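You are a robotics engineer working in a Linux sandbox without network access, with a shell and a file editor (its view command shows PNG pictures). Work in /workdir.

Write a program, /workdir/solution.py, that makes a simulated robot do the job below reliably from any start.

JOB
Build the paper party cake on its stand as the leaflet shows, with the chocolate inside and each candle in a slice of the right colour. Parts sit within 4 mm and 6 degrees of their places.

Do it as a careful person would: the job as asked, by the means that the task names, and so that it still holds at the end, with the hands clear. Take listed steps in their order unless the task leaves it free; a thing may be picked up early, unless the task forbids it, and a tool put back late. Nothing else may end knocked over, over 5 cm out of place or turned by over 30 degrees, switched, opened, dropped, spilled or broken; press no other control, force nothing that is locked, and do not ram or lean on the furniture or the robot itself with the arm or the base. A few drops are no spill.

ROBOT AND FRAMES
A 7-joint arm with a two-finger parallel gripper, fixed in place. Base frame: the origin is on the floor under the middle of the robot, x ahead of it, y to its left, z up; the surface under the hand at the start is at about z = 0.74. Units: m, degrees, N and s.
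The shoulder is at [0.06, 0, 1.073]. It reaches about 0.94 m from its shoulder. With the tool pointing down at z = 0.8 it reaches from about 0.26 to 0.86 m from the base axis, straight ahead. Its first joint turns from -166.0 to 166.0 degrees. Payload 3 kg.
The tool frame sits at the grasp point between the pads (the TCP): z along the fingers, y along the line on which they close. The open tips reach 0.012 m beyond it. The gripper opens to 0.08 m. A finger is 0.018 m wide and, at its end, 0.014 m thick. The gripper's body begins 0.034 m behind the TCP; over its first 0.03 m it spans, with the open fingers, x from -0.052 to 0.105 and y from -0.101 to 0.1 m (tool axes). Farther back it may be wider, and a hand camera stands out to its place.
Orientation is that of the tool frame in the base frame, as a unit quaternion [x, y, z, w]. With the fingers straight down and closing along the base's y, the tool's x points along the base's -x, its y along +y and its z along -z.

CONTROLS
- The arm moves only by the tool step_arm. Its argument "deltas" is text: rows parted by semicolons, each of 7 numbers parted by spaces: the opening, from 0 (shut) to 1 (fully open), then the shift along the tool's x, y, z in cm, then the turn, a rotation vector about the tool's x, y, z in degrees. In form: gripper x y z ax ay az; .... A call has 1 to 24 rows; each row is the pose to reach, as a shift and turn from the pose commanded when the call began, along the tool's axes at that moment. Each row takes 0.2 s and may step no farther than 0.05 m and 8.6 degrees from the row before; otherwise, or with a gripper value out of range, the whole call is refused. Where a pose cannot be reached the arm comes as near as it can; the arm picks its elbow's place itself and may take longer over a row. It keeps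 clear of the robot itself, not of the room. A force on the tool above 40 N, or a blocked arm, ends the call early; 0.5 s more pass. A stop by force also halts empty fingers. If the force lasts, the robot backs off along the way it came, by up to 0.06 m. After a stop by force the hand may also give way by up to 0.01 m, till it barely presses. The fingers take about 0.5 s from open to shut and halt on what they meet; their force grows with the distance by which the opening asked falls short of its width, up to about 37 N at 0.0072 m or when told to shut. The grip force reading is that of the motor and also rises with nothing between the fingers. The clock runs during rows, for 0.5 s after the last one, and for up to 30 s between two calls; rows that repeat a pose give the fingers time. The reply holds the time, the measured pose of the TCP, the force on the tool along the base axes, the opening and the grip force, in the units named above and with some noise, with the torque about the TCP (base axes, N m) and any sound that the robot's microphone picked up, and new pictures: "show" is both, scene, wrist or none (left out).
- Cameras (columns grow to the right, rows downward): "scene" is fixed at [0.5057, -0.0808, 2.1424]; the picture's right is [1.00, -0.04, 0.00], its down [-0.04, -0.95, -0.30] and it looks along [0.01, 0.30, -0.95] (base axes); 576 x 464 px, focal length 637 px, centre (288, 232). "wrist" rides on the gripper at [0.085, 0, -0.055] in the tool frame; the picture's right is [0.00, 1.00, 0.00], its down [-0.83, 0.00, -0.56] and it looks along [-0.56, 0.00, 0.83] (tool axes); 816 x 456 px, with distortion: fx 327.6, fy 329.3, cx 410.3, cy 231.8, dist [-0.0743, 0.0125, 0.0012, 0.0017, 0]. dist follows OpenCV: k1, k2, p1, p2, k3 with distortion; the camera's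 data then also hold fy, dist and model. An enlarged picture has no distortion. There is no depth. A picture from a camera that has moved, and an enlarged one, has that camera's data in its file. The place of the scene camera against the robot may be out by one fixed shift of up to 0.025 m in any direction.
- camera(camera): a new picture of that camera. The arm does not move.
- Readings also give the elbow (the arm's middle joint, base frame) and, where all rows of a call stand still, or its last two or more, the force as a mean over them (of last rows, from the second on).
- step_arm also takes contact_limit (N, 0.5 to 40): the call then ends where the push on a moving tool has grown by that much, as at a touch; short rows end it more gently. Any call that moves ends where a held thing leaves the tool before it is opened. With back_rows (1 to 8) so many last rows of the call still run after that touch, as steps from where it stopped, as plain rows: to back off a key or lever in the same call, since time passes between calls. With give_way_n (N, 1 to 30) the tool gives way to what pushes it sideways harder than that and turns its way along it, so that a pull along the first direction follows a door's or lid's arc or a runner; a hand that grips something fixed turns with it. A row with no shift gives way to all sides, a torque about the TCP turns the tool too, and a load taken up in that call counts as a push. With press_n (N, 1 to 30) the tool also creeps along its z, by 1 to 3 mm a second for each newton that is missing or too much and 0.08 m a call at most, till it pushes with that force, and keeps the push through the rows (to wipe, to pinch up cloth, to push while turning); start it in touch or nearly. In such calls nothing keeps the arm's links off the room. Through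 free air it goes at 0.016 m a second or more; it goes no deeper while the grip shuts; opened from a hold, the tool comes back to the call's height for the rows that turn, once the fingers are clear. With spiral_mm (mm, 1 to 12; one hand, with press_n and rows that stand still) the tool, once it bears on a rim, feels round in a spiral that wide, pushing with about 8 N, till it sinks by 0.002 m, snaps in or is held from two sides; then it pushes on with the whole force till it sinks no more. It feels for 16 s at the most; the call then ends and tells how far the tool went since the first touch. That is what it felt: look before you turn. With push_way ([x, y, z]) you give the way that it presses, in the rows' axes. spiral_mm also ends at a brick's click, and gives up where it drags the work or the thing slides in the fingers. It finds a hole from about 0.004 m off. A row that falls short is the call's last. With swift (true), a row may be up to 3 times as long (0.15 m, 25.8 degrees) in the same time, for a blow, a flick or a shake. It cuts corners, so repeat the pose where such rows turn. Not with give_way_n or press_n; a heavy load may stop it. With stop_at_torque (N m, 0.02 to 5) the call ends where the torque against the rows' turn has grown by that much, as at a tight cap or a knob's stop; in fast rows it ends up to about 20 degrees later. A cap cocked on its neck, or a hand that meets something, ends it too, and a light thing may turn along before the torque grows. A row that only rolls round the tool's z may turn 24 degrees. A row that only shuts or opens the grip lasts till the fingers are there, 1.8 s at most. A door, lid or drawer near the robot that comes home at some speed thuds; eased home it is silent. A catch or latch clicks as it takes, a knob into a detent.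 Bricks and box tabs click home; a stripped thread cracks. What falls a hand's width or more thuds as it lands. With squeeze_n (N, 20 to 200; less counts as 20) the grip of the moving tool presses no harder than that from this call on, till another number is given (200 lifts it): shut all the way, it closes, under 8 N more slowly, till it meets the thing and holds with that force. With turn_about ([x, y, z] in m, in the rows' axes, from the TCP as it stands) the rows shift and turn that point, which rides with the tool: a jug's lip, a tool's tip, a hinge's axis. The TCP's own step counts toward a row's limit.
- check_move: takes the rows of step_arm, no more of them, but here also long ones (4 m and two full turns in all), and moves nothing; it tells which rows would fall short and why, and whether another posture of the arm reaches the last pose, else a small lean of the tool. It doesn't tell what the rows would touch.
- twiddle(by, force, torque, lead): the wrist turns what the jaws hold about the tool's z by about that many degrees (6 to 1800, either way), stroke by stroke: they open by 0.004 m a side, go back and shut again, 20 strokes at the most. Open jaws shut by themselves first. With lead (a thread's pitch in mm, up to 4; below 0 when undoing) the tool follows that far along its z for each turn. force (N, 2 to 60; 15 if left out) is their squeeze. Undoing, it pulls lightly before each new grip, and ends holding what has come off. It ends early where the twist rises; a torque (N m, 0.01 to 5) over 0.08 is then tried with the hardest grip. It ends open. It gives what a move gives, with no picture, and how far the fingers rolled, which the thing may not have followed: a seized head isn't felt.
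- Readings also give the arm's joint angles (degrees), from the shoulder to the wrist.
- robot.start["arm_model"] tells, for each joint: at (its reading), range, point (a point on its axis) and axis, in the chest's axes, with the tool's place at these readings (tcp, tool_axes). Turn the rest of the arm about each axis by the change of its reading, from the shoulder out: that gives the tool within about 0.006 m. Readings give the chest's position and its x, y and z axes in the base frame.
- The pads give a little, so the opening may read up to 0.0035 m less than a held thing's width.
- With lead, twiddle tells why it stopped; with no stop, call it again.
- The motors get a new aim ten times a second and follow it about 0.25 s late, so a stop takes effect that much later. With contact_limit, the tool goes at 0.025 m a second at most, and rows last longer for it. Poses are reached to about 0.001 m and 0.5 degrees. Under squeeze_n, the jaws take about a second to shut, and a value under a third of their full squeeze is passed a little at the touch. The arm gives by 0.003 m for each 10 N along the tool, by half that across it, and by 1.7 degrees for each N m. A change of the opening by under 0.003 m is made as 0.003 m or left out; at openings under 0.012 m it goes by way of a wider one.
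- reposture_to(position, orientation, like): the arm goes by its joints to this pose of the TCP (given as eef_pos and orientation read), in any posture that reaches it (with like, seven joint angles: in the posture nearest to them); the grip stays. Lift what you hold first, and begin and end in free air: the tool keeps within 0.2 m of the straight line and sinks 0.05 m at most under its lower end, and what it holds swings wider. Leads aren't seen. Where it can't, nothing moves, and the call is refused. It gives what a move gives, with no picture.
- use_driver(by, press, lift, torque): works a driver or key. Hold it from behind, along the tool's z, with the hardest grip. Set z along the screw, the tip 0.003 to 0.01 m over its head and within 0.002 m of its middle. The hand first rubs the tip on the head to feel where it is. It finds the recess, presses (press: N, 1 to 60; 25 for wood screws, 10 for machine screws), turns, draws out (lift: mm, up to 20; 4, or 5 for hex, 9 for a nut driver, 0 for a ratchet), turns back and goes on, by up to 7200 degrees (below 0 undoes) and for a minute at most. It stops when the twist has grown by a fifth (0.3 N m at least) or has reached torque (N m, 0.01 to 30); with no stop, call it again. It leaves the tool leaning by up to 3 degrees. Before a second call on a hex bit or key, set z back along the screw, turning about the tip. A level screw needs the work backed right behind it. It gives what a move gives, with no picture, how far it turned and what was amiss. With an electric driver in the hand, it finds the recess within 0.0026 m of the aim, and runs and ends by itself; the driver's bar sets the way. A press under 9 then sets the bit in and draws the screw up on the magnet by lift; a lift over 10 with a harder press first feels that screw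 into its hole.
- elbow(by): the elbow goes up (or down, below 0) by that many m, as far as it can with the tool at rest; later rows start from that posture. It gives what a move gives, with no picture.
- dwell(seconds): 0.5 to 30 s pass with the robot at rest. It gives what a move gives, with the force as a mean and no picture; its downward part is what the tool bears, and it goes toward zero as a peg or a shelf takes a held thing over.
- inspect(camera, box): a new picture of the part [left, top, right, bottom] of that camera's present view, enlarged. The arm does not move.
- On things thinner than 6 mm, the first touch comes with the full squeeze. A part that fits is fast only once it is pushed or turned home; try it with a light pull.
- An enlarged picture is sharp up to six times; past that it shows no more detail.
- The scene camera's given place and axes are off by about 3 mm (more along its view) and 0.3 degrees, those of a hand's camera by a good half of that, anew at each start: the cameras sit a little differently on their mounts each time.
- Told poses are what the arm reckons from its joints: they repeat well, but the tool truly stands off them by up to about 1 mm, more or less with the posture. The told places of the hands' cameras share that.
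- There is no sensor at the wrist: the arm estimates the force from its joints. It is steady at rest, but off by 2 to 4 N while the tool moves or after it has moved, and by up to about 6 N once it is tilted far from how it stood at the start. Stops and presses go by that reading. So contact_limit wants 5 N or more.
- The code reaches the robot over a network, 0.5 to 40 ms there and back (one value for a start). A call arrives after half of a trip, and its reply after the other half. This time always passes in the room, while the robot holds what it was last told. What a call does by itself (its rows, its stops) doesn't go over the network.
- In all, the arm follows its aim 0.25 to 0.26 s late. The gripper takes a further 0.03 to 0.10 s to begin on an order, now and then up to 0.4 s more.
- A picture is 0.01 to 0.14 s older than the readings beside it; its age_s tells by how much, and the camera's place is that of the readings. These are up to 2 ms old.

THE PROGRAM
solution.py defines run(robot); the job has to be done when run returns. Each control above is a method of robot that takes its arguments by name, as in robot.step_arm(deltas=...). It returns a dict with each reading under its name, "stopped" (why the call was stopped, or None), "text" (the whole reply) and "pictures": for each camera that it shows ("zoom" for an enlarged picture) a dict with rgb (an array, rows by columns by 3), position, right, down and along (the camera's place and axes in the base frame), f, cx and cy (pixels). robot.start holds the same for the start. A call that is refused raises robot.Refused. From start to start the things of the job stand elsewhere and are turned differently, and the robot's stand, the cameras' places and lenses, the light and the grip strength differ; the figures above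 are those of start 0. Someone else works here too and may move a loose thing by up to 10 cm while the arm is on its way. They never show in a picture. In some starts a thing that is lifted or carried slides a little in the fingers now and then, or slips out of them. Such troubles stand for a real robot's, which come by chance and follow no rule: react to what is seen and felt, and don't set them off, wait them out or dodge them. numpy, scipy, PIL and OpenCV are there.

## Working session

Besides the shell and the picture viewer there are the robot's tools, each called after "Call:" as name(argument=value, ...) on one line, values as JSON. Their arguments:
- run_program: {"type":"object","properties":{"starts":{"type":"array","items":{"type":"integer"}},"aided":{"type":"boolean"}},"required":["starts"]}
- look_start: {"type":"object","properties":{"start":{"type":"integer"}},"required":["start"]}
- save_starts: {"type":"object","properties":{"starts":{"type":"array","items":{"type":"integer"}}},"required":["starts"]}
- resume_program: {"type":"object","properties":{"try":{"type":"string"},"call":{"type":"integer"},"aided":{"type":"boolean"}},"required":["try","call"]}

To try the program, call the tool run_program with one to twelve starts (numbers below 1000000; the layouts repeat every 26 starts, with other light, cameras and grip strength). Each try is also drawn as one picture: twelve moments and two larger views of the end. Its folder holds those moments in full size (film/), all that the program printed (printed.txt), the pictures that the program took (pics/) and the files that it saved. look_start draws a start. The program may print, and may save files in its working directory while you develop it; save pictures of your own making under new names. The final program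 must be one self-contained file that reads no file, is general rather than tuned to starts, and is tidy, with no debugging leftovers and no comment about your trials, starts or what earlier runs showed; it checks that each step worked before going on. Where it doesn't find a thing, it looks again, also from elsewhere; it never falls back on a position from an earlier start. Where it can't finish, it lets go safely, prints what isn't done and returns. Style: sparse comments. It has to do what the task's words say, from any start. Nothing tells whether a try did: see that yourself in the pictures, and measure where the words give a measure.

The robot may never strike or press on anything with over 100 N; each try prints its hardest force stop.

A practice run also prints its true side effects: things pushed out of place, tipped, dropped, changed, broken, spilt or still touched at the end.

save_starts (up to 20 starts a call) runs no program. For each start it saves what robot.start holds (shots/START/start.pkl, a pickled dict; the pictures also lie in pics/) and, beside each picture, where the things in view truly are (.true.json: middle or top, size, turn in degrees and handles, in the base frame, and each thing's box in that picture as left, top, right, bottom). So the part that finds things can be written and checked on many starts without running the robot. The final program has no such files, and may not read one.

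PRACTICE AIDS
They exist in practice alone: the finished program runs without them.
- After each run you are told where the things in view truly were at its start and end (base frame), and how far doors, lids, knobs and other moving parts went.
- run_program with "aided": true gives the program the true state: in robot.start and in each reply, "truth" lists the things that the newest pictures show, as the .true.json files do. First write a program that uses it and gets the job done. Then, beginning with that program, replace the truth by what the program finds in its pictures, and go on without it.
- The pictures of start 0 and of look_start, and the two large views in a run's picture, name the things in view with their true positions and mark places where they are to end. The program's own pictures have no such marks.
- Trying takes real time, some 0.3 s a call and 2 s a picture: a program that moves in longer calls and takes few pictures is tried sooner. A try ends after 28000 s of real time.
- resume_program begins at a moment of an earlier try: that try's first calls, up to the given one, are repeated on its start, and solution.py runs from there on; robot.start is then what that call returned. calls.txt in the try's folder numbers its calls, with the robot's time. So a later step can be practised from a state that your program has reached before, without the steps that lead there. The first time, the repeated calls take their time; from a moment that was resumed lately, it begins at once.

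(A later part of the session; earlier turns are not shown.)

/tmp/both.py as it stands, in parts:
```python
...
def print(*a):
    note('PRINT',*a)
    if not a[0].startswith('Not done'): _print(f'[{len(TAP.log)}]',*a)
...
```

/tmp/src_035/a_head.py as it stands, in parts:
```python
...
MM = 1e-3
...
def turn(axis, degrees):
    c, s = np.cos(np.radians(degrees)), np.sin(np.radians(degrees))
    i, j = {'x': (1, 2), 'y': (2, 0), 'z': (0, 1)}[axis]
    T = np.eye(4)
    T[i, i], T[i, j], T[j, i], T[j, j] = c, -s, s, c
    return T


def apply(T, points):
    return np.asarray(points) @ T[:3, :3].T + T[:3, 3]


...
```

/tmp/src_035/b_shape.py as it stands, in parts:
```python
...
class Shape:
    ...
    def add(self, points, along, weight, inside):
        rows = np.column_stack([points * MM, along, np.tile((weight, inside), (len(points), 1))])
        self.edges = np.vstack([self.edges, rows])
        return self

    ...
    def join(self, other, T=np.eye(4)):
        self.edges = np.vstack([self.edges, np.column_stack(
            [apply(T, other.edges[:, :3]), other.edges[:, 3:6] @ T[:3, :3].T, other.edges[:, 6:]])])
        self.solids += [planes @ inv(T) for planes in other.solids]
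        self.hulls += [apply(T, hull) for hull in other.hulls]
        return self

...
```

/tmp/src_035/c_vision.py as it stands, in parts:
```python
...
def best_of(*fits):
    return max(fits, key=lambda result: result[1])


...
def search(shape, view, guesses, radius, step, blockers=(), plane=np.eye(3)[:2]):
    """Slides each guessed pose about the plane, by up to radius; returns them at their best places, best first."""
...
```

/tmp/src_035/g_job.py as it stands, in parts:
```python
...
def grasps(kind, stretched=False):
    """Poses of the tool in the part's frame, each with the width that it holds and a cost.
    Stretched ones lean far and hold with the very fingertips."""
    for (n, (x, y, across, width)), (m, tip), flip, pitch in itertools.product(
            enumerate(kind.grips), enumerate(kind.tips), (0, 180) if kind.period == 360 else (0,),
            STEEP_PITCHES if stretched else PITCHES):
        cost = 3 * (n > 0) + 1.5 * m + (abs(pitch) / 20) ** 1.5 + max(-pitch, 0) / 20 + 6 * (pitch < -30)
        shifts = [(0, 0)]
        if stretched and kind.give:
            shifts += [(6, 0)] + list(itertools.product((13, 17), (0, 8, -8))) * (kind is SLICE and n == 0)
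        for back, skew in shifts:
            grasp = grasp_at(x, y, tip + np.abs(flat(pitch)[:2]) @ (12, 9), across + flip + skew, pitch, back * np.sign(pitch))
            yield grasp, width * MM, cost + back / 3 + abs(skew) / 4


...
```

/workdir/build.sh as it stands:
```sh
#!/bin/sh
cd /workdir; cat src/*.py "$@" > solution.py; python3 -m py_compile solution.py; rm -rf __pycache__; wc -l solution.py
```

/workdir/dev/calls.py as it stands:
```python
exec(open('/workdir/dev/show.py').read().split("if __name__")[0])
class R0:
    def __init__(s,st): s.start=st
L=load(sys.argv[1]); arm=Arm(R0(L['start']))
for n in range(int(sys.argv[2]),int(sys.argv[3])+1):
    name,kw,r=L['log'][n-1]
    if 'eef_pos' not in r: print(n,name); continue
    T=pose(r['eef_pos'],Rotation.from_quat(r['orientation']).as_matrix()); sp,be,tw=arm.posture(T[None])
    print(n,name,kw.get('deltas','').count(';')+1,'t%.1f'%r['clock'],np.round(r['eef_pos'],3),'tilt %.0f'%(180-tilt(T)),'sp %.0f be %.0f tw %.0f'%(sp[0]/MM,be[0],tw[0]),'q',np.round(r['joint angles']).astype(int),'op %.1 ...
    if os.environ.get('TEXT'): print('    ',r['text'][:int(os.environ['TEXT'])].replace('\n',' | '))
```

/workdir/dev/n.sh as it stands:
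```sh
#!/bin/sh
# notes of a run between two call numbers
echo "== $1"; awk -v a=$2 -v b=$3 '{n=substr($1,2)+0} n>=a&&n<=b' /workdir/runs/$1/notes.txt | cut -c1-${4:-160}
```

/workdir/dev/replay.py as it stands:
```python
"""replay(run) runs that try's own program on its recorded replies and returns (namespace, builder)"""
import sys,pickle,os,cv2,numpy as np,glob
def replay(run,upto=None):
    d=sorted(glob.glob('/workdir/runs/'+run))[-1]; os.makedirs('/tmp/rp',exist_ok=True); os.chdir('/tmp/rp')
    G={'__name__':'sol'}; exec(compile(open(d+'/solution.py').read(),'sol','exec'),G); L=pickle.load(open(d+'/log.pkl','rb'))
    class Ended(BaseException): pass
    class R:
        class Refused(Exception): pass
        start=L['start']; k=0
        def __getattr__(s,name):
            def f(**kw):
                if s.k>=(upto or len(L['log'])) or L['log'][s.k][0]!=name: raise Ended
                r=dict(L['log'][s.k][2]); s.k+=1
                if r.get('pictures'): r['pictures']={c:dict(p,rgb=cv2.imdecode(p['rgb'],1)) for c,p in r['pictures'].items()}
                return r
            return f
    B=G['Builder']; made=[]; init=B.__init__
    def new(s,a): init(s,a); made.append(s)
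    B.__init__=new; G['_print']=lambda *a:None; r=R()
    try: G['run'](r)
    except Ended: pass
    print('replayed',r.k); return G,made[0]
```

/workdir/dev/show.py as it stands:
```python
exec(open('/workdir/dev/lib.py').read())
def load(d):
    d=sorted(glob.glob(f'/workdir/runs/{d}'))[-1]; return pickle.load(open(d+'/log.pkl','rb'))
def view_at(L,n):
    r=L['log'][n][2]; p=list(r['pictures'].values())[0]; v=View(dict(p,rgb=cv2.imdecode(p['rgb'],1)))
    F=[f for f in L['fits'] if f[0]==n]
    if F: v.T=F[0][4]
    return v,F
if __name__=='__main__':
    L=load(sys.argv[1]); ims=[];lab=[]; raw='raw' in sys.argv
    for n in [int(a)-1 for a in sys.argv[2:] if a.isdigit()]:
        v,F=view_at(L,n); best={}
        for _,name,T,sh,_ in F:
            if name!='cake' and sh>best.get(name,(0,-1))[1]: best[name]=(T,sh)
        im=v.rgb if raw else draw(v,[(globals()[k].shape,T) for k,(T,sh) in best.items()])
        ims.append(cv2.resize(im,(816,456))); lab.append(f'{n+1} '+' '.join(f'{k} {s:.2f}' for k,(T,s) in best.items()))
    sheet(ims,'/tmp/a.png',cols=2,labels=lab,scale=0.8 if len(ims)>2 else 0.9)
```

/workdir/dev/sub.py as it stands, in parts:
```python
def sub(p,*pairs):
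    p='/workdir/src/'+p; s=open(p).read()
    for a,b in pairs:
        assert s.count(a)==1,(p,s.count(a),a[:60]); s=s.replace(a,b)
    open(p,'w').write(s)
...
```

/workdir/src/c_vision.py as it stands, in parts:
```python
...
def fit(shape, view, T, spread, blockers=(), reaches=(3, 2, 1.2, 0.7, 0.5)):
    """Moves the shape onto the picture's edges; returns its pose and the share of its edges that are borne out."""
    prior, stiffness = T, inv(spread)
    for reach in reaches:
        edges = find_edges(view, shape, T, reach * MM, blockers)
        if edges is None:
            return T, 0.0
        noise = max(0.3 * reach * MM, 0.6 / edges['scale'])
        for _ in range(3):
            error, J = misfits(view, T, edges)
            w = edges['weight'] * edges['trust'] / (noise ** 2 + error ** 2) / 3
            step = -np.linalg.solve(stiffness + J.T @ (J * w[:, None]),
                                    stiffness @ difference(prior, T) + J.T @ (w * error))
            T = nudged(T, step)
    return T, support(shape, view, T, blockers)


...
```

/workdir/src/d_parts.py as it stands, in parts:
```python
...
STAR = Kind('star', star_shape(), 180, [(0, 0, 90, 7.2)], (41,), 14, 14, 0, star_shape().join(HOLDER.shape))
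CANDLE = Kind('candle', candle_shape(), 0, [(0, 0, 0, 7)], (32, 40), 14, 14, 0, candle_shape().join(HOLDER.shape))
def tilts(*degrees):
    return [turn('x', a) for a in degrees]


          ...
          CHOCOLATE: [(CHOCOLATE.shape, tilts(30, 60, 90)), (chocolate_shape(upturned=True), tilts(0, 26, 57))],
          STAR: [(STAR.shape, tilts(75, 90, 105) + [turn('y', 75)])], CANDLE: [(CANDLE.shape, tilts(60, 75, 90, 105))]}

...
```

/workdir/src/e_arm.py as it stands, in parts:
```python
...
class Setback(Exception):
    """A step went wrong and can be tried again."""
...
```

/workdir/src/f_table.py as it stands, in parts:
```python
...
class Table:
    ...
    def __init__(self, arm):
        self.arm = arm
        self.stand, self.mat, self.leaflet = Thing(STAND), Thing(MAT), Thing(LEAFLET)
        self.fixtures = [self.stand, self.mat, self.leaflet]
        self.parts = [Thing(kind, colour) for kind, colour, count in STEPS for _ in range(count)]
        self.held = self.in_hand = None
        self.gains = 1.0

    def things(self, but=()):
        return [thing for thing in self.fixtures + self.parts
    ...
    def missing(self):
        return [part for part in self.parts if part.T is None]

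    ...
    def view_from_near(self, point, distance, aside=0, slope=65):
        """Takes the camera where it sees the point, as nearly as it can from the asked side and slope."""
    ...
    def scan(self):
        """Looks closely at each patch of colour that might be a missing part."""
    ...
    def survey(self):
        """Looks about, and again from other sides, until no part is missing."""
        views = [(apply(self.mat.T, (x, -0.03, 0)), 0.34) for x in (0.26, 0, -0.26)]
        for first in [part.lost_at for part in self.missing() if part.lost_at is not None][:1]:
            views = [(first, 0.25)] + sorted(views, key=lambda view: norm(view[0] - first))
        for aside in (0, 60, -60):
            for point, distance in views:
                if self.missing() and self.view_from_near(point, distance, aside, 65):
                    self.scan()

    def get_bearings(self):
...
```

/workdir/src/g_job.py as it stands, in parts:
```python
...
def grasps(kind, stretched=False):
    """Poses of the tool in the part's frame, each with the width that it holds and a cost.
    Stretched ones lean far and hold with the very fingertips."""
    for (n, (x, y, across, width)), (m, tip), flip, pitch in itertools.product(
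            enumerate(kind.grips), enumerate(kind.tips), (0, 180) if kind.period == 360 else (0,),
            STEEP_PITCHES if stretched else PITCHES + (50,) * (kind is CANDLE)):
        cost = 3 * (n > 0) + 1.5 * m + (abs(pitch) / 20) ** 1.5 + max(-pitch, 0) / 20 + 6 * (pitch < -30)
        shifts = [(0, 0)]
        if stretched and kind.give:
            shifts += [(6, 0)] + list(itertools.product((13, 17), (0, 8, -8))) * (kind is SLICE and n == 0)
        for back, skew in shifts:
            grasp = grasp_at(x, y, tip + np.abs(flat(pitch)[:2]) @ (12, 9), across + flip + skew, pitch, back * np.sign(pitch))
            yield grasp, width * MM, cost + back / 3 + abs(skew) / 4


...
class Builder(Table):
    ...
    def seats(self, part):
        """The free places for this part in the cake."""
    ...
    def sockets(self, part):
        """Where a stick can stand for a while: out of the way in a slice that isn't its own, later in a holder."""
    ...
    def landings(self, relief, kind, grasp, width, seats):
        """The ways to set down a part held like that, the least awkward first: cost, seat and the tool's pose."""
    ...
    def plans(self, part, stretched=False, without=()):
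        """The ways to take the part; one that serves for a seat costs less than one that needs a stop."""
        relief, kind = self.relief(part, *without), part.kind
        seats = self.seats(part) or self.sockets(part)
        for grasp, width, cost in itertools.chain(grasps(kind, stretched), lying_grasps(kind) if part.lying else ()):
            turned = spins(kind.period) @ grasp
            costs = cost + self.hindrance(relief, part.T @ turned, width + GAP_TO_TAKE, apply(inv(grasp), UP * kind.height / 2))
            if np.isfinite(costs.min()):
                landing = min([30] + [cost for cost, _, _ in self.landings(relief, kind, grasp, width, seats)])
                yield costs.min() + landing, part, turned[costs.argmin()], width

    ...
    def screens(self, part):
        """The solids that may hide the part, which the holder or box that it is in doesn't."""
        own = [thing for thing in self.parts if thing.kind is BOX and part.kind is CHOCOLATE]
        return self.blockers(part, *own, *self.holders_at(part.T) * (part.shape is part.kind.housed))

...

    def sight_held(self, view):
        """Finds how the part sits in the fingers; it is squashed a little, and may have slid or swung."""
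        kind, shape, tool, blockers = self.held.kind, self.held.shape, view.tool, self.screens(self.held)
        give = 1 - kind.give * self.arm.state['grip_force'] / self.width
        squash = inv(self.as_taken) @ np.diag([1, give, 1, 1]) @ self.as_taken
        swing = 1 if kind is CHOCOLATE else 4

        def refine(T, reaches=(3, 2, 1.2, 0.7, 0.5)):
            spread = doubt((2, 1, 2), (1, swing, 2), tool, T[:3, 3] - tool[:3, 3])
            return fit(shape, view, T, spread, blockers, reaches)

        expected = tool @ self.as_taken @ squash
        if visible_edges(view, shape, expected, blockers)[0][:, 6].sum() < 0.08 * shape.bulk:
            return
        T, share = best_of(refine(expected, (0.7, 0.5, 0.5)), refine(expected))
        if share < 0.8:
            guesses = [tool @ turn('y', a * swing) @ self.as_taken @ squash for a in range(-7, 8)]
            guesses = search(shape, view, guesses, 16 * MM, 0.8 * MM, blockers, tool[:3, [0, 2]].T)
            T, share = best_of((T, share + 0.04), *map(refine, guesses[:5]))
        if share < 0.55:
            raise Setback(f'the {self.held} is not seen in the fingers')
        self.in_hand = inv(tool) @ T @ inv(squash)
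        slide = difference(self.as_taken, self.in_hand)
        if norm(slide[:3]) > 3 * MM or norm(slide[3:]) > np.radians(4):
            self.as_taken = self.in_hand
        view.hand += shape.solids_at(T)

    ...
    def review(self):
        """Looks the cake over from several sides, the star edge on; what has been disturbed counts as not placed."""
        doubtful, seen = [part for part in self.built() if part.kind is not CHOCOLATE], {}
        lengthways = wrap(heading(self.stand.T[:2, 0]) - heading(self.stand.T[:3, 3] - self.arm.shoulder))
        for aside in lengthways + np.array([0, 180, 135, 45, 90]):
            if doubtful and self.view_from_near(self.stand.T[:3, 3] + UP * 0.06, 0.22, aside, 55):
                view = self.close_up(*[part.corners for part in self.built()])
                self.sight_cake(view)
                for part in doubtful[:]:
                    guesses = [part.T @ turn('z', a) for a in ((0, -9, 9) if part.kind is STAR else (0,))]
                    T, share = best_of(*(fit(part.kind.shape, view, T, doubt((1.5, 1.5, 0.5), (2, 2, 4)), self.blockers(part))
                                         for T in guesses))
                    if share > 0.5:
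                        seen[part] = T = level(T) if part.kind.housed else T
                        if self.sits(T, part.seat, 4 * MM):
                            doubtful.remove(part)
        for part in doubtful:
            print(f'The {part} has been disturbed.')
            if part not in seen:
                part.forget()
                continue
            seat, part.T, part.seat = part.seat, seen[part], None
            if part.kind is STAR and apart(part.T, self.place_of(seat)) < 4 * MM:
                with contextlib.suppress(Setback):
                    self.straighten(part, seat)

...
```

View /tmp/a.png

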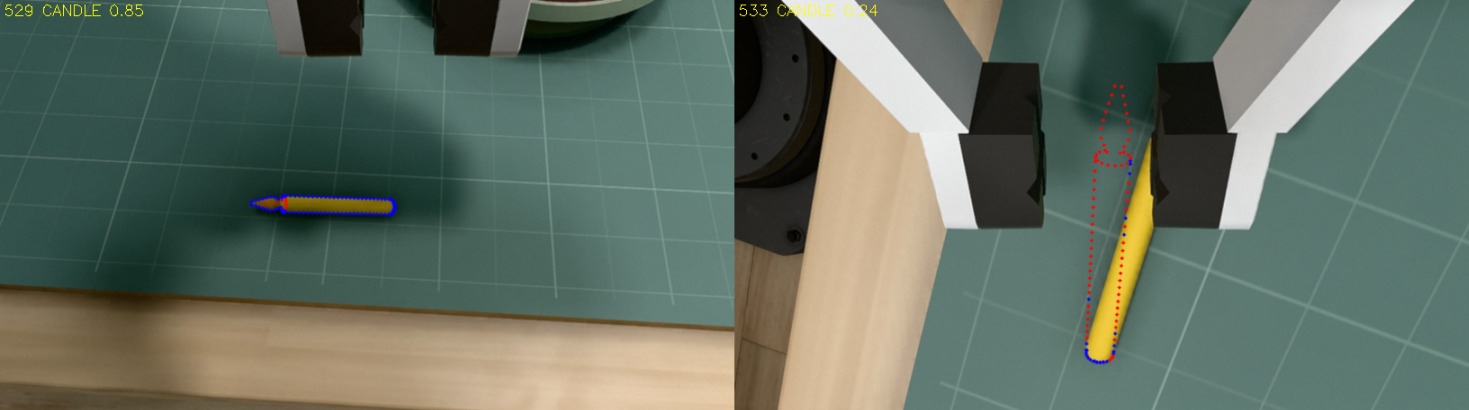

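```bash
cd /workdir && export OMP_NUM_THREADS=1 && cat > /tmp/e4.py <<'E'
exec(open('/workdir/dev/sub.py').read())
sub('g_job.py',
("PITCHES + (50,) * (kind is CANDLE)):","PITCHES):"),
("""        shifts = [(0, 0)]
""","""        cost += 5 * (kind is CANDLE and 30 < pitch < 80)  # the camera would see it end on
        shifts = [(0, 0)]
"""),
("""        T, share = best_of(refine(expected, (0.7, 0.5, 0.5)), refine(expected))
        if share < 0.8:
""","""        fits = [refine(expected, (0.7, 0.5, 0.5)), refine(expected)]
        if best_of(*fits)[1] < 0.8:
"""),
("""            T, share = best_of((T, share + 0.04), *map(refine, guesses[:5]))
        if share < 0.55:
            raise Setback(f'the {self.held} is not seen in the fingers')
""","""            fits += map(refine, guesses[:5])
        T, share = max(fits, key=lambda result: result[1] - 0.012 / MM * norm(
            apply(result[0] - expected, shape.corners), axis=1).max())
        if share < 0.5:
            raise Setback(f'the {self.held} is not seen in the fingers')
"""),
("""        seats = self.seats(part) or self.sockets(part)
""","""        seats = self.seats(part) or self.sockets(part)
        stops = self.sockets(part) if part.lying else []
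"""),
("""                landing = min([30] + [cost for cost, _, _ in self.landings(relief, kind, grasp, width, seats)])
""","""                landing = min([30] + [cost + 12 * (seat not in seats)
                                      for cost, seat, _ in self.landings(relief, kind, grasp, width, seats + stops)])
"""),
("for a in ((0, -9, 9) if part.kind is STAR else (0,))]","for a in (range(-90, 90, 9) if part.kind is STAR else [0])]"),
)
sub('d_parts.py',
("""          STAR: [(STAR.shape, tilts(75, 90, 105) + [turn('y', 75)])], CANDLE: [(CANDLE.shape, tilts(60, 75, 90, 105))]}""",
"""          STAR: [(STAR.shape, tilts(90) + [turn('y', 75)]), (STAR.shape, tilts(75, 105))],
          CANDLE: [(CANDLE.shape, tilts(90)), (CANDLE.shape, tilts(60, 75, 105))]}"""))
sub('f_table.py',
("        self.gains = 1.0\n","        self.gains = 1.0\n        self.sides = itertools.cycle((0, 60, -60))\n"),
("""        for aside in (0, 60, -60):
            for point, distance in views:
                if self.missing() and self.view_from_near(point, distance, aside, 65):
                    self.scan()
""","""        for _ in range(3):
            aside = self.missing() and next(self.sides)
            for point, distance in views:
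                if self.missing() and self.view_from_near(point, distance, aside, 65):
                    self.scan()
"""))
E
python3 /tmp/e4.py
sed -i 's/def replay(run,upto=None):/def replay(run,upto=None,patch=None):/; s/    B=G\[.Builder.\]; made/    if patch: patch(G)\n    B=G["Builder"]; made/' dev/replay.py
cat > /tmp/rh.py <<'E'
import re,textwrap
exec(open('/workdir/dev/replay.py').read())
src=open('/workdir/src/g_job.py').read(); new=textwrap.dedent(re.search(r'    def sight_held.*?\n\n    def sight_cake',src,re.S).group(0).rsplit('\n\n',1)[0]).replace('def sight_held','def new_held')
def patch(G):
    exec(new,G); B=G['Builder']; old=B.sight_held; state={}
    def f(s,v):
        keep=(s.in_hand,s.as_taken,list(v.hand))
        try: G['new_held'](s,v); a=s.in_hand
        except G['Setback']: a=None
        s.in_hand,s.as_taken,v.hand=keep
        try: old(s,v)
        finally:
            d=lambda T: (G['difference'](keep[1],T)[:3]*1000).round(1)
            if a is None or np.abs(d(a)-d(s.in_hand)).max()>0.7 or np.abs(d(a)).max()>3: print(' ',len(G['TAP'].log),s.held,'old',d(s.in_hand),'new',None if a is None else d(a),flush=True)
    B.sight_held=f
for run in sys.argv[1:]:
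    r,n=run.split(':'); print(r); replay(r,int(n),patch)
E
python3 /tmp/rh.py 035_start112:285 038_start112:450 038_start117:420 038_start124:466 038_start125:431 2>&1 | cut -c1-150
```

```text
035_start112
  278 gold star old [ 0.1 -0.4 10.3] new [ 0.2 -0.4 10.1]
replayed 285
038_start112
  375 yellow candle old [-18.4   0.2   6.6] new [-0.   0.  -0.1]
replayed 450
038_start117
  102 pink slice old [1.9 0.3 4.3] new [1.9 0.3 4.3]
  403 yellow candle old [-4.2  0.9 -3.4] new [-4.2  0.9 -3.4]
  405 yellow candle old [-5.   0.3 -5.6] new [-5.   0.3 -5.6]
  419 yellow candle old [ 7.   0.2 -1.2] new [ 7.   0.2 -1.2]
replayed 420
038_start124
  390 yellow candle old [ 6.  -0.1 -2.5] new [ 6.  -0.1 -2.5]
  400 yellow candle old [-0.3 -0.1  0.2] new None
  412 yellow candle old [-14.    0.8   2.4] new [ 0.5 -0.2  1.5]
  424 yellow candle old [-12.    0.4   1.8] new [-12.    0.4   1.8]
  448 yellow candle old [-16.9   0.6   5.7] new [-0.2 -0.3  0.1]
replayed 466
038_start125
  414 yellow candle old [-15.6   0.   -1.5] new [-15.6   0.   -1.5]
replayed 431
```

```bash
cd /workdir && export OMP_NUM_THREADS=1 && cat > /tmp/rh2.py <<'E'
exec(open('/workdir/dev/replay.py').read())
def patch(G):
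    B=G['Builder']; old=B.sight_held; seen=set()
    def f(s,v):
        if s.held.kind.housed:
            T=v.tool@s.as_taken; sh=s.held.shape; fr=G['visible_edges'](v,sh,T,s.screens(s.held))[0][:,6].sum()/sh.bulk
            ang=np.degrees(np.arccos(abs(G['unit'](T[:3,3]-v.eye)@T[:3,2]))); p=round(np.degrees(np.arcsin(G['inv'](s.as_taken)[2,0])),-1)
            k=(id(s.held),p,round(fr,1))
            if k not in seen: seen.add(k); print(len(G['TAP'].log),s.held.kind.name,'p',p,'vis %.2f'%fr,'ang %.0f'%ang,end='; ',flush=True)
        old(s,v)
    B.sight_held=f
for run in sys.argv[1:]:
    r,n=run.split(':'); print(r); replay(r,int(n),patch)
E
python3 /tmp/rh2.py 035_start113:470 038_start124:515 2>&1 | cut -c1-1500
```

```text
035_start113
290 star p 0.0 vis 0.36 ang 39; 294 star p 0.0 vis 0.24 ang 39; 309 candle p 10.0 vis 0.43 ang 33; 313 candle p 10.0 vis 0.21 ang 33; 327 candle p -30.0 vis 0.59 ang 60; 331 candle p -30.0 vis 0.31 ang 60; 346 candle p 10.0 vis 0.44 ang 33; 350 candle p 10.0 vis 0.21 ang 33; 365 candle p -30.0 vis 0.62 ang 64; 371 candle p -30.0 vis 0.34 ang 64; 386 candle p 10.0 vis 0.44 ang 33; 394 candle p 10.0 vis 0.21 ang 33; 409 candle p 40.0 vis 0.18 ang 12; 420 candle p 40.0 vis 0.12 ang 12; 453 candle p 90.0 vis 0.40 ang 30; replayed 464
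038_start124
299 star p 0.0 vis 0.38 ang 38; 305 star p 0.0 vis 0.26 ang 38; 322 candle p 10.0 vis 0.44 ang 33; 328 candle p 10.0 vis 0.21 ang 33; 344 candle p -30.0 vis 0.61 ang 59; 348 candle p -30.0 vis 0.34 ang 59; 366 candle p 10.0 vis 0.44 ang 33; 370 candle p 10.0 vis 0.21 ang 33; 388 candle p 50.0 vis 0.10 ang 5; 392 candle p 50.0 vis 0.15 ang 5; 414 candle p 60.0 vis 0.12 ang 1; 430 candle p 60.0 vis 0.05 ang 1; 448 candle p 50.0 vis 0.10 ang 5; 503 candle p 60.0 vis 0.32 ang 11; replayed 515
```

```bash
cd /workdir && export OMP_NUM_THREADS=1 && sed -i 's/.sum() < 0.08 \* shape.bulk:/.sum() < 0.16 * shape.bulk:/' src/g_job.py && grep -c "0.16 \* shape.bulk" src/g_job.py && ./build.sh dev/job_run.py && python3 /tmp/clear.py 0 4 5 11 13 19
```

```text
1
1721 solution.py
0 10:6/5p10 22:8/3p-30 7:10/9p10 22:4/1p-30 10:5/5p10 14:8/4p-30 4s
4 10:6/6p10 23:8/3p-30 7:10/9p10 10:5/5p10 12:7/5p-20 14:8/4p-30 3s
5 10:6/6p10 24:7/2p-30 7:10/9p10 10:5/5p10 14:8/4p-30 5:11/10p-10 3s
11 10:6/5p10 22:7/2p-30 7:10/9p10 10:5/5p10 15:8/4p-30 13:9/7p-20 4s
13 10:6/5p10 22:8/3p-30 7:10/9p10 22:5/1p-30 10:5/5p10 14:8/4p-30 4s
19 10:6/6p10 25:7/2p-30 7:10/9p10 10:5/5p10 14:8/4p-30 5:12/11p-10 3s
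```

Call:
run_program(starts=[112,117,122,124,125,126,127,128])

```text
start 112: the program ran to its end; ended at 569 s after 435 calls; force stops 0; side effects: none; picture: runs/039_start112/film.png
truly, at the start (base frame, m): cake slice box middle [0.487, 0.586, 0.768], turned -45.0 degrees; paper candle middle [0.693, 0.375, 0.782], turned -45.0 degrees; cake slice box middle [0.363, 0.59, 0.768], turned -45.0 degrees; paper candle middle [0.725, 0.343, 0.782], turned -45.0 degrees; cake slice box middle [0.286, 0.729, 0.768], turned 168.0 degrees; paper candle middle [0.686, 0.304, 0.782], turned -45.0 degrees; cake slice box middle [0.406, 0.33, 0.768], turned 148.0 degrees; paper candle middle [0.757, 0.311, 0.782], turned -45.0 degrees; cake slice box middle [0.298, 0.506, 0.768], turned -78.0 degrees; paper candle middle [0.654, 0.336, 0.782], turned -45.0 degrees; cake slice box middle [0.423, 0.65, 0.768], turned -45.0 degrees; paper candle middle [0.718, 0.272, 0.782], turned -45.0 degrees; round tier box middle [0.551, 0.228, 0.771], turned -119.0 degrees; foil-wrapped chocolate middle [0.853, 0.25, 0.758], turned 133.0 degrees; round tier lid middle [0.711, 0.051, 0.761], turned 78.0 degrees; small top tier middle [0.817, 0.293, 0.761], turned 67.0 degrees
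truly, at the end (base frame, m): cake slice box middle [0.539, 0.487, 0.804], turned -165.0 degrees; paper candle middle [0.605, 0.424, 0.842], turned -69.0 degrees; cake slice box middle [0.565, 0.389, 0.804], turned 15.0 degrees; paper candle middle [0.566, 0.385, 0.842], turned -33.0 degrees; cake slice box middle [0.601, 0.426, 0.804], turned 75.0 degrees; paper candle middle [0.539, 0.49, 0.842], turned 17.0 degrees; cake slice box middle [0.588, 0.475, 0.804], turned 135.0 degrees; paper candle middle [0.591, 0.477, 0.842], turned 84.0 degrees; cake slice box middle [0.515, 0.402, 0.804], turned -45.0 degrees; paper candle middle [0.512, 0.399, 0.842], turned -87.0 degrees; cake slice box middle [0.502, 0.452, 0.804], turned -105.0 degrees; paper candle middle [0.498, 0.453, 0.842], turned 7.0 degrees; round tier box middle [0.552, 0.439, 0.835], turned -93.0 degrees; round tier lid middle [0.552, 0.438, 0.863], turned 114.0 degrees; small top tier middle [0.552, 0.439, 0.878], turned -35.0 degrees; star topper middle [0.552, 0.439, 0.909], turned -45.0 degrees
[115] Trying again: the brown slice is not where it was.
calls 435 cpu 42 clock 568.7

start 117: the program ran to its end; ended at 580 s after 431 calls; force stops 0; side effects: none; picture: runs/039_start117/film.png
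truly, at the start (base frame, m): cake slice box middle [0.487, 0.515, 0.768], turned -45.0 degrees; paper candle middle [0.693, 0.304, 0.782], turned -45.0 degrees; cake slice box middle [0.363, 0.519, 0.768], turned -45.0 degrees; paper candle middle [0.725, 0.272, 0.782], turned -45.0 degrees; cake slice box middle [0.344, 0.7, 0.768], turned -48.0 degrees; paper candle middle [0.686, 0.233, 0.782], turned -45.0 degrees; cake slice box middle [0.427, 0.455, 0.768], turned -45.0 degrees; paper candle middle [0.757, 0.24, 0.782], turned -45.0 degrees; cake slice box middle [0.334, 0.456, 0.768], turned 133.0 degrees; paper candle middle [0.654, 0.265, 0.782], turned -45.0 degrees; cake slice box middle [0.423, 0.579, 0.768], turned -45.0 degrees; paper candle middle [0.718, 0.202, 0.782], turned -45.0 degrees; round tier box middle [0.346, 0.337, 0.771], turned -33.0 degrees; foil-wrapped chocolate middle [0.775, 0.214, 0.758], turned 134.0 degrees; round tier lid middle [0.724, 0.054, 0.761], turned 136.0 degrees; small top tier middle [0.577, 0.076, 0.761], turned -145.0 degrees
truly, at the end (base frame, m): cake slice box middle [0.516, 0.332, 0.804], turned -45.0 degrees; paper candle middle [0.537, 0.42, 0.842], turned 117.0 degrees; cake slice box middle [0.503, 0.381, 0.804], turned -105.0 degrees; paper candle middle [0.5, 0.382, 0.842], turned -40.0 degrees; cake slice box middle [0.539, 0.416, 0.804], turned -165.0 degrees; paper candle middle [0.513, 0.329, 0.842], turned -75.0 degrees; cake slice box middle [0.588, 0.404, 0.804], turned 135.0 degrees; paper candle middle [0.567, 0.315, 0.842], turned 34.0 degrees; cake slice box middle [0.601, 0.355, 0.804], turned 75.0 degrees; paper candle middle [0.605, 0.354, 0.842], turned 21.0 degrees; cake slice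 box middle [0.565, 0.318, 0.804], turned 16.0 degrees; paper candle middle [0.59, 0.407, 0.842], turned 88.0 degrees; round tier box middle [0.552, 0.368, 0.835], turned -45.0 degrees; round tier lid middle [0.552, 0.369, 0.863], turned 166.0 degrees; small top tier middle [0.552, 0.369, 0.878], turned -71.0 degrees; star topper middle [0.552, 0.369, 0.909], turned -45.0 degrees
calls 431 cpu 38 clock 579.9

start 122: the program ran to its end; ended at 585 s after 469 calls; force stops 0; side effects: pc topper is still touched; picture: runs/039_start122/film.png
truly, at the start (base frame, m): cake slice box middle [0.452, 0.621, 0.768], turned -45.0 degrees; paper candle middle [0.658, 0.41, 0.782], turned -45.0 degrees; cake slice box middle [0.328, 0.625, 0.768], turned -45.0 degrees; paper candle middle [0.689, 0.378, 0.782], turned -45.0 degrees; cake slice box middle [0.195, 0.688, 0.768], turned 1.0 degrees; paper candle middle [0.651, 0.339, 0.782], turned -45.0 degrees; cake slice box middle [0.392, 0.561, 0.768], turned -45.0 degrees; paper candle middle [0.721, 0.346, 0.782], turned -45.0 degrees; cake slice box middle [0.223, 0.491, 0.768], turned 102.0 degrees; paper candle middle [0.619, 0.371, 0.782], turned -45.0 degrees; cake slice box middle [0.388, 0.685, 0.768], turned -45.0 degrees; paper candle middle [0.682, 0.308, 0.782], turned -45.0 degrees; round tier box middle [0.339, 0.385, 0.771], turned -18.0 degrees; foil-wrapped chocolate middle [0.83, 0.284, 0.758], turned -153.0 degrees; round tier lid middle [0.631, 0.122, 0.761], turned -105.0 degrees; small top tier middle [0.654, 0.251, 0.761], turned 84.0 degrees
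truly, at the end (base frame, m): cake slice box middle [0.481, 0.438, 0.804], turned -46.0 degrees; paper candle middle [0.658, 0.41, 0.782], turned -45.0 degrees; cake slice box middle [0.467, 0.487, 0.804], turned -105.0 degrees; paper candle middle [0.689, 0.378, 0.782], turned -45.0 degrees; cake slice box middle [0.503, 0.523, 0.804], turned -165.0 degrees; cake slice box middle [0.553, 0.51, 0.804], turned 135.0 degrees; paper candle middle [0.721, 0.346, 0.782], turned -45.0 degrees; cake slice box middle [0.566, 0.461, 0.804], turned 75.0 degrees; cake slice box middle [0.529, 0.425, 0.804], turned 15.0 degrees; paper candle middle [0.682, 0.308, 0.782], turned -45.0 degrees; round tier box middle [0.517, 0.474, 0.835], turned 18.0 degrees; star topper middle [0.333, 0.438, 0.823], turned -105.0 degrees; cake project board middle [0.481, 0.438, 0.751], turned -45.0 degrees; cake stand middle [0.516, 0.474, 0.77], turned -45.0 degrees; cake leaflet middle [0.751, 0.619, 0.873], turned -37.0 degrees
[102] Trying again: the pink slice was not gripped.
[225] Trying again: the brown slice was not gripped.
[334] Trying again: the pink top tier is not where it was.
[397] Trying again: the gold star clung to a finger.
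[406] Trying again: the gold star clung to a finger.
[419] Trying again: the gold star clung to a finger.
[428] Trying again: the gold star clung to a finger.
[439] Trying again: the gold star clung to a finger.
[445] Trying again: the gold star clung to a finger.
[450] Trying again: the gold star clung to a finger.
[455] Trying again: the gold star clung to a finger.
[460] Trying again: the gold star clung to a finger.
[460] Stopped: the gold star clung to a finger.
calls 469 cpu 33 clock 584.8

start 124: the program ran to its end; ended at 581 s after 430 calls; force stops 0; side effects: none; picture: runs/039_start124/film.png
truly, at the start (base frame, m): cake slice box middle [0.452, 0.621, 0.768], turned -45.0 degrees; paper candle middle [0.658, 0.41, 0.782], turned -45.0 degrees; cake slice box middle [0.378, 0.351, 0.768], turned 50.0 degrees; paper candle middle [0.689, 0.378, 0.782], turned -45.0 degrees; cake slice box middle [0.303, 0.798, 0.768], turned -108.0 degrees; paper candle middle [0.651, 0.339, 0.782], turned -45.0 degrees; cake slice box middle [0.296, 0.452, 0.768], turned -114.0 degrees; paper candle middle [0.721, 0.346, 0.782], turned -45.0 degrees; cake slice box middle [0.266, 0.587, 0.768], turned 101.0 degrees; paper candle middle [0.619, 0.371, 0.782], turned -45.0 degrees; cake slice box middle [0.348, 0.656, 0.768], turned 28.0 degrees; paper candle middle [0.682, 0.308, 0.782], turned -45.0 degrees; round tier box middle [0.569, 0.252, 0.771], turned 9.0 degrees; foil-wrapped chocolate middle [0.825, 0.268, 0.758], turned 60.0 degrees; round tier lid middle [0.629, 0.148, 0.761], turned -127.0 degrees; small top tier middle [0.75, 0.166, 0.761], turned 82.0 degrees
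truly, at the end (base frame, m): cake slice box middle [0.503, 0.522, 0.804], turned -165.0 degrees; paper candle middle [0.568, 0.46, 0.842], turned 146.0 degrees; cake slice box middle [0.553, 0.51, 0.804], turned 135.0 degrees; paper candle middle [0.464, 0.488, 0.842], turned 5.0 degrees; cake slice box middle [0.48, 0.438, 0.804], turned -45.0 degrees; paper candle middle [0.503, 0.525, 0.842], turned 17.0 degrees; cake slice box middle [0.53, 0.425, 0.804], turned 15.0 degrees; paper candle middle [0.531, 0.421, 0.842], turned -27.0 degrees; cake slice box middle [0.565, 0.461, 0.804], turned 75.0 degrees; paper candle middle [0.478, 0.435, 0.842], turned -87.0 degrees; cake slice box middle [0.467, 0.487, 0.804], turned -105.0 degrees; paper candle middle [0.556, 0.513, 0.842], turned 68.0 degrees; round tier box middle [0.517, 0.473, 0.835], turned 27.0 degrees; round tier lid middle [0.517, 0.474, 0.863], turned -104.0 degrees; small top tier middle [0.516, 0.474, 0.878], turned -147.0 degrees; star topper middle [0.515, 0.476, 0.91], turned -46.0 degrees
calls 430 cpu 40 clock 581.4

start 125: the program ran to its end; ended at 634 s after 476 calls; force stops 0; side effects: none; picture: runs/039_start125/film.png
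truly, at the start (base frame, m): cake slice box middle [0.403, 0.611, 0.768], turned -151.0 degrees; paper candle middle [0.728, 0.41, 0.782], turned -45.0 degrees; cake slice box middle [0.486, 0.785, 0.763], turned 22.0 degrees; paper candle middle [0.76, 0.378, 0.782], turned -45.0 degrees; cake slice box middle [0.269, 0.621, 0.768], turned -24.0 degrees; paper candle middle [0.721, 0.339, 0.782], turned -45.0 degrees; cake slice box middle [0.499, 0.315, 0.768], turned -39.0 degrees; paper candle middle [0.792, 0.346, 0.782], turned -45.0 degrees; cake slice box middle [0.42, 0.409, 0.768], turned -162.0 degrees; paper candle middle [0.689, 0.371, 0.782], turned -45.0 degrees; cake slice box middle [0.459, 0.685, 0.768], turned -45.0 degrees; paper candle middle [0.753, 0.308, 0.782], turned -45.0 degrees; round tier box middle [0.57, 0.233, 0.771], turned -9.0 degrees; foil-wrapped chocolate middle [0.849, 0.29, 0.758], turned -45.0 degrees; round tier lid middle [0.67, 0.159, 0.761], turned 116.0 degrees; small top tier middle [0.905, 0.226, 0.758], turned -55.0 degrees
truly, at the end (base frame, m): cake slice box middle [0.634, 0.461, 0.804], turned 75.0 degrees; paper candle middle [0.638, 0.46, 0.842], turned 79.0 degrees; cake slice box middle [0.6, 0.426, 0.804], turned 15.0 degrees; paper candle middle [0.601, 0.422, 0.842], turned 133.0 degrees; cake slice box middle [0.551, 0.438, 0.804], turned -45.0 degrees; paper candle middle [0.548, 0.435, 0.842], turned -87.0 degrees; cake slice box middle [0.623, 0.51, 0.804], turned 135.0 degrees; paper candle middle [0.625, 0.512, 0.842], turned 134.0 degrees; cake slice box middle [0.574, 0.523, 0.804], turned -165.0 degrees; paper candle middle [0.573, 0.527, 0.842], turned 99.0 degrees; cake slice box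 middle [0.538, 0.487, 0.804], turned -105.0 degrees; paper candle middle [0.534, 0.488, 0.842], turned 6.0 degrees; round tier box middle [0.587, 0.474, 0.835], turned 0.0 degrees; round tier lid middle [0.587, 0.474, 0.863], turned 146.0 degrees; small top tier middle [0.586, 0.475, 0.878], turned -41.0 degrees; star topper middle [0.586, 0.474, 0.909], turned -44.0 degrees
calls 476 cpu 42 clock 634.0

start 126: the program ran to its end; ended at 235 s after 174 calls; force stops 0; side effects: none; picture: runs/039_start126/film.png
truly, at the start (base frame, m): cake slice box middle [0.488, 0.604, 0.768], turned 86.0 degrees; paper candle middle [0.728, 0.339, 0.782], turned -45.0 degrees; cake slice box middle [0.399, 0.554, 0.768], turned -45.0 degrees; paper candle middle [0.76, 0.308, 0.782], turned -45.0 degrees; cake slice box middle [0.321, 0.604, 0.768], turned -46.0 degrees; paper candle middle [0.721, 0.269, 0.782], turned -45.0 degrees; cake slice box middle [0.308, 0.519, 0.768], turned -37.0 degrees; paper candle middle [0.792, 0.276, 0.782], turned -45.0 degrees; cake slice box middle [0.346, 0.382, 0.768], turned -21.0 degrees; paper candle middle [0.689, 0.301, 0.782], turned -45.0 degrees; cake slice box middle [0.636, 0.55, 0.764], turned 128.0 degrees; paper candle middle [0.753, 0.237, 0.782], turned -45.0 degrees; round tier box middle [0.805, 0.364, 0.768], turned 98.0 degrees; foil-wrapped chocolate middle [0.849, 0.219, 0.758], turned -45.0 degrees; round tier lid middle [0.701, 0.203, 0.761], turned -10.0 degrees; small top tier middle [0.762, 0.145, 0.761], turned -73.0 degrees
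truly, at the end (base frame, m): cake slice box middle [0.636, 0.39, 0.804], turned 75.0 degrees; paper candle middle [0.728, 0.339, 0.782], turned -45.0 degrees; cake slice box middle [0.538, 0.416, 0.804], turned -105.0 degrees; paper candle middle [0.76, 0.308, 0.782], turned -45.0 degrees; cake slice box middle [0.574, 0.452, 0.804], turned -165.0 degrees; paper candle middle [0.721, 0.269, 0.782], turned -45.0 degrees; cake slice box middle [0.623, 0.44, 0.804], turned 135.0 degrees; paper candle middle [0.792, 0.276, 0.782], turned -45.0 degrees; cake slice box middle [0.552, 0.368, 0.804], turned -45.0 degrees; paper candle middle [0.689, 0.301, 0.782], turned -45.0 degrees; cake slice box middle [0.636, 0.55, 0.764], turned 128.0 degrees; paper candle middle [0.753, 0.237, 0.782], turned -45.0 degrees; round tier box middle [0.805, 0.364, 0.768], turned 98.0 degrees; foil-wrapped chocolate middle [0.849, 0.219, 0.758], turned -45.0 degrees; round tier lid middle [0.701, 0.203, 0.761], turned -10.0 degrees; small top tier middle [0.762, 0.145, 0.761], turned -73.0 degrees
[146] Trying again: no way to take the brown slice.
[150] Trying again: no way to take the brown slice.
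[154] Trying again: no way to take the brown slice.
[157] Trying again: no way to take the brown slice.
[160] Trying again: no way to take the brown slice.
[164] Trying again: no way to take the brown slice.
[167] Trying again: no way to take the brown slice.
[170] Trying again: no way to take the brown slice.
[174] Trying again: no way to take the brown slice.
[174] Stopped: no way to take the brown slice.
calls 174 cpu 30 clock 235.3

start 127: the program ran to its end; ended at 607 s after 447 calls; force stops 0; side effects: none; picture: runs/039_start127/film.png
truly, at the start (base frame, m): cake slice box middle [0.452, 0.551, 0.768], turned -45.0 degrees; paper candle middle [0.658, 0.339, 0.782], turned -45.0 degrees; cake slice box middle [0.328, 0.554, 0.768], turned -45.0 degrees; paper candle middle [0.689, 0.308, 0.782], turned -45.0 degrees; paper candle middle [0.651, 0.269, 0.782], turned -45.0 degrees; cake slice box middle [0.346, 0.332, 0.768], turned 137.0 degrees; paper candle middle [0.721, 0.276, 0.782], turned -45.0 degrees; cake slice box middle [0.248, 0.469, 0.768], turned 103.0 degrees; paper candle middle [0.619, 0.301, 0.782], turned -45.0 degrees; cake slice box middle [0.506, 0.641, 0.759], turned -128.0 degrees; paper candle middle [0.682, 0.237, 0.782], turned -45.0 degrees; round tier box middle [0.487, 0.216, 0.771], turned -9.0 degrees; foil-wrapped chocolate middle [0.843, 0.181, 0.758], turned 118.0 degrees; round tier lid middle [0.611, 0.062, 0.761], turned 137.0 degrees; small top tier middle [0.649, 0.198, 0.761], turned 18.0 degrees; star topper middle [0.732, 0.173, 0.783], turned -45.0 degrees
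truly, at the end (base frame, m): cake slice box middle [0.503, 0.451, 0.804], turned -165.0 degrees; paper candle middle [0.503, 0.454, 0.842], turned 79.0 degrees; cake slice box middle [0.468, 0.417, 0.804], turned -105.0 degrees; paper candle middle [0.464, 0.417, 0.842], turned -3.0 degrees; cake slice box middle [0.566, 0.39, 0.804], turned 75.0 degrees; paper candle middle [0.57, 0.388, 0.842], turned -14.0 degrees; cake slice box middle [0.53, 0.354, 0.804], turned 15.0 degrees; paper candle middle [0.531, 0.35, 0.842], turned 13.0 degrees; cake slice box middle [0.48, 0.367, 0.804], turned -45.0 degrees; paper candle middle [0.478, 0.364, 0.842], turned -81.0 degrees; cake slice box middle [0.552, 0.439, 0.804], turned 135.0 degrees; paper candle middle [0.554, 0.442, 0.842], turned 75.0 degrees; round tier box middle [0.516, 0.403, 0.835], turned 59.0 degrees; round tier lid middle [0.516, 0.403, 0.863], turned 179.0 degrees; small top tier middle [0.516, 0.403, 0.878], turned -102.0 degrees; star topper middle [0.516, 0.403, 0.909], turned -45.0 degrees
calls 447 cpu 38 clock 607.0

start 128: the program ran to its end; ended at 565 s after 420 calls; force stops 0; side effects: none; picture: runs/039_start128/film.png
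truly, at the start (base frame, m): cake slice box middle [0.334, 0.345, 0.768], turned -1.0 degrees; paper candle middle [0.728, 0.269, 0.782], turned -45.0 degrees; cake slice box middle [0.33, 0.483, 0.768], turned 109.0 degrees; paper candle middle [0.76, 0.237, 0.782], turned -45.0 degrees; cake slice box middle [0.365, 0.623, 0.768], turned 111.0 degrees; paper candle middle [0.721, 0.198, 0.782], turned -45.0 degrees; cake slice box middle [0.462, 0.42, 0.768], turned -45.0 degrees; paper candle middle [0.792, 0.205, 0.782], turned -45.0 degrees; cake slice box middle [0.419, 0.231, 0.768], turned 71.0 degrees; paper candle middle [0.689, 0.23, 0.782], turned -45.0 degrees; cake slice box middle [0.459, 0.544, 0.768], turned -45.0 degrees; paper candle middle [0.753, 0.166, 0.782], turned -45.0 degrees; round tier box middle [0.578, 0.129, 0.771], turned 87.0 degrees; foil-wrapped chocolate middle [0.907, 0.132, 0.758], turned -41.0 degrees; round tier lid middle [0.738, -0.055, 0.761], turned -45.0 degrees; small top tier middle [0.682, 0.028, 0.761], turned 62.0 degrees
truly, at the end (base frame, m): cake slice box middle [0.573, 0.382, 0.804], turned -165.0 degrees; paper candle middle [0.548, 0.294, 0.842], turned -153.0 degrees; cake slice box middle [0.6, 0.282, 0.804], turned 15.0 degrees; paper candle middle [0.535, 0.346, 0.842], turned 16.0 degrees; cake slice box middle [0.636, 0.318, 0.804], turned 74.0 degrees; paper candle middle [0.64, 0.317, 0.842], turned 12.0 degrees; cake slice box middle [0.624, 0.369, 0.804], turned 135.0 degrees; paper candle middle [0.601, 0.278, 0.842], turned -22.0 degrees; cake slice box middle [0.55, 0.296, 0.804], turned -44.0 degrees; paper candle middle [0.572, 0.386, 0.842], turned 175.0 degrees; cake slice box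 middle [0.538, 0.345, 0.804], turned -105.0 degrees; paper candle middle [0.627, 0.371, 0.842], turned 65.0 degrees; round tier box middle [0.586, 0.331, 0.835], turned 114.0 degrees; round tier lid middle [0.586, 0.331, 0.863], turned -8.0 degrees; small top tier middle [0.586, 0.331, 0.878], turned 93.0 degrees; star topper middle [0.586, 0.331, 0.909], turned -45.0 degrees
calls 420 cpu 41 clock 564.8
```

```bash
cd /workdir && export OMP_NUM_THREADS=1 && sh dev/n.sh 039_start122 378 410 150 | grep -v cake; python3 dev/calls.py 039_start122 384 398 | cut -c1-170; python3 - <<'E'
import re,glob
out=[]
for f in sorted(glob.glob('/workdir/runs/03[3-9]*/notes.txt')):
    part=None
    for l in open(f):
        if 'CHOOSE' in l: part=l.split()[3]; first=True
        m=re.search(r' held .* open (\S+)',l)
        if m and part=='star' and first: out.append(f.split('/')[3].replace('_start','/')+':'+m[1]); first=False
print(' '.join(out))
E
```

```text
== 039_start122
[379]  SITS white lid True [-0.1  0.5  0. ] tilt 0.0 yaw -0.0 [0.94, 0.95]
[379]  SITS white lid True [-0.1  0.5  0. ] tilt 0.0 yaw -0.0 []
[379] CHOOSE gold star cost 0.4 pitch 0 w 7 tip 41.0 r 0.77
[382]  sight [ 0.5 -0.5  0.3] [ 0.1  0.3 -0. ] [0.92]
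[384] step 6 stop: None F [-0.1  0.   1.2] z 0.7997 open 16.6 
[385]  sight [-0.3 -0.1 -0.2] [ 0.1  0.2 -0.1] [0.93]
[390]  held [-0.7 -0.5 -0.2] [ 0.3 -1.1 -0. ] [0.89, 0.89] open 7.0/20.9
[391] step 8 stop: None F [1.4 1.4 0. ] z 0.9463 open 7.0 
[392]  held [ 0.1 -0.1 -0.1] [ 0.  -0.2  0.1] [0.92, 0.92] open 7.0/21.2
[393] step 6 stop: None F [0.5 1.3 2.8] z 0.9255 open 7.0 
[394]  held [0.9 0.  0.4] [-0.   1.5 -0. ] [0.95, 0.95] open 7.0/21.0
[394]  left -0.7
[397] PRINT Trying again: the gold star clung to a finger.
[399]  held [-1.1  0.1 -0.3] [-0.1 -1.4 -0.1] [0.88, 0.88] open 7.0/21.4
[400] step 8 stop: None F [0.5 1.9 0.5] z 0.9464 open 7.0 
[401]  held [ 0.2 -0.1 -0.1] [0.1 0.  0.1] [0.92, 0.92] open 7.0/21.6
[402] step 6 stop: None F [-0.7  1.7  1.7] z 0.9258 open 7.0 
[403]  held [ 0.9 -0.   0.4] [ 0.   1.3 -0. ] [0.95, 0.95] open 7.0/21.3
[403]  left -0.6
[406] PRINT Trying again: the gold star clung to a finger.
[408]  held [-1.   0.2 -0.4] [-0.1 -1.5 -0. ] [0.9, 0.9] open 7.0/21.9
[409] step 8 stop: None F [-1.2 -0.2  0.1] z 0.9467 open 7.0 
[410]  held [ 0.  -0.2  0.1] [0.1 0.1 0.1] [0.92, 0.92] open 7.0/21.5
384 step_arm 3 t469.9 [0.732 0.245 0.8  ] tilt 0 sp 88 be 46 tw -70 q [  20   50   -1   84    1   46 -116] op 16.6/0.0 F [-0.1  0.   1.2]  
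385 inspect
386 step_arm 2 t471.4 [0.732 0.244 0.8  ] tilt 0 sp 88 be 46 tw -71 q [  20   50   -1   84    1   46 -116] op 7.0/21.6 F [-0.6  0.3  0.6]  
387 step_arm 5 t472.9 [0.732 0.245 0.82 ] tilt 0 sp 89 be 48 tw -71 q [  20   48    0   85    1   48 -116] op 7.0/21.1 F [ 0.6  1.3 -2.2]  
388 step_arm 20 t477.6 [0.518 0.475 0.962] tilt 0 sp 138 be 55 tw -44 q [ 41  26   6  99  -3  55 -87] op 7.0/21.1 F [ 1.2  0.2 -1.6]  
389 step_arm 2 t478.5 [0.518 0.475 0.962] tilt 0 sp 139 be 55 tw -44 q [ 41  26   6  99  -3  55 -87] op 7.0/20.9 F [ 1.   0.3 -1.5]  
390 inspect
391 step_arm 4 t480.4 [0.518 0.476 0.946] tilt 1 sp 141 be 54 tw -43 q [ 41  27   6 100  -5  54 -86] op 7.0/21.2 F [1.4 1.4 0. ]  
392 inspect
393 step_arm 6 t482.4 [0.518 0.476 0.926] tilt 1 sp 143 be 51 tw -43 q [ 41  29   6 101  -5  51 -86] op 7.0/21.0 F [0.5 1.3 2.8]  
394 inspect
395 step_arm 2 t483.5 [0.518 0.476 0.925] tilt 2 sp 142 be 52 tw -43 q [ 41  29   6 100  -5  52 -85] op 12.9/0.1 F [0.1 1.  3.5]  
396 step_arm 5 t485.0 [0.518 0.476 0.964] tilt 2 sp 136 be 56 tw -43 q [ 41  26   6  99  -5  56 -86] op 12.9/0.1 F [-0.1  1.5 -3.7]  
397 step_arm 2 t486.2 [0.518 0.476 0.964] tilt 2 sp 136 be 56 tw -43 q [ 41  26   6  99  -5  56 -86] op 7.0/21.7 F [ 0.   1.5 -3.6]  
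398 step_arm 6 t488.0 [0.518 0.475 0.961] tilt 0 sp 138 be 55 tw -44 q [ 40  26   7  99  -4  55 -87] op 7.0/21.4 F [ 0.1  1.7 -1.6]  
033/54:7.3/24.9 033/55:7.1/22.6 033/56:7.2/29.3 033/58:7.1/21.5 033/59:7.2/39.3 033/71:7.3/31.5 033/71:7.3/22.5 033/73:7.2/31.5 033/73:7.2/20.5 033/77:7.2/22.7 034/12:7.3/30.6 034/13:7.2/25.5 034/2:5.8/18.1 034/6:5.4/21.4 034/7:7.3/31.0 035/112:7.3/23.4 035/113:7.3/23.0 035/114:7.2/26.4 035/115:7.3/25.6 035/115:7.3/25.6 035/116:7.0/36.2 035/118:7.2/31.6 035/119:7.2/38.8 035/120:7.2/32.8 035/120:7.2/32.5 035/121:7.2/27.1 035/122:7.0/20.5 035/122:0.0 035/123:7.3/36.9 038/112:7.3/23.7 038/113:7.3/23.0 038/117:7.2/25.7 038/118:7.2/30.8 038/122:7.0/21.1 038/124:7.2/24.6 038/125:7.1/31.6 038/125:7.1/31.6 038/126:7.2/17.9 039/112:7.3/24.8 039/117:7.2/25.6 039/122:7.0/20.9 039/124:7.2/24.4 039/125:7.1/34.8 039/125:7.1/33.7 039/127:7.2/29.6 039/128:7.2/31.8
```

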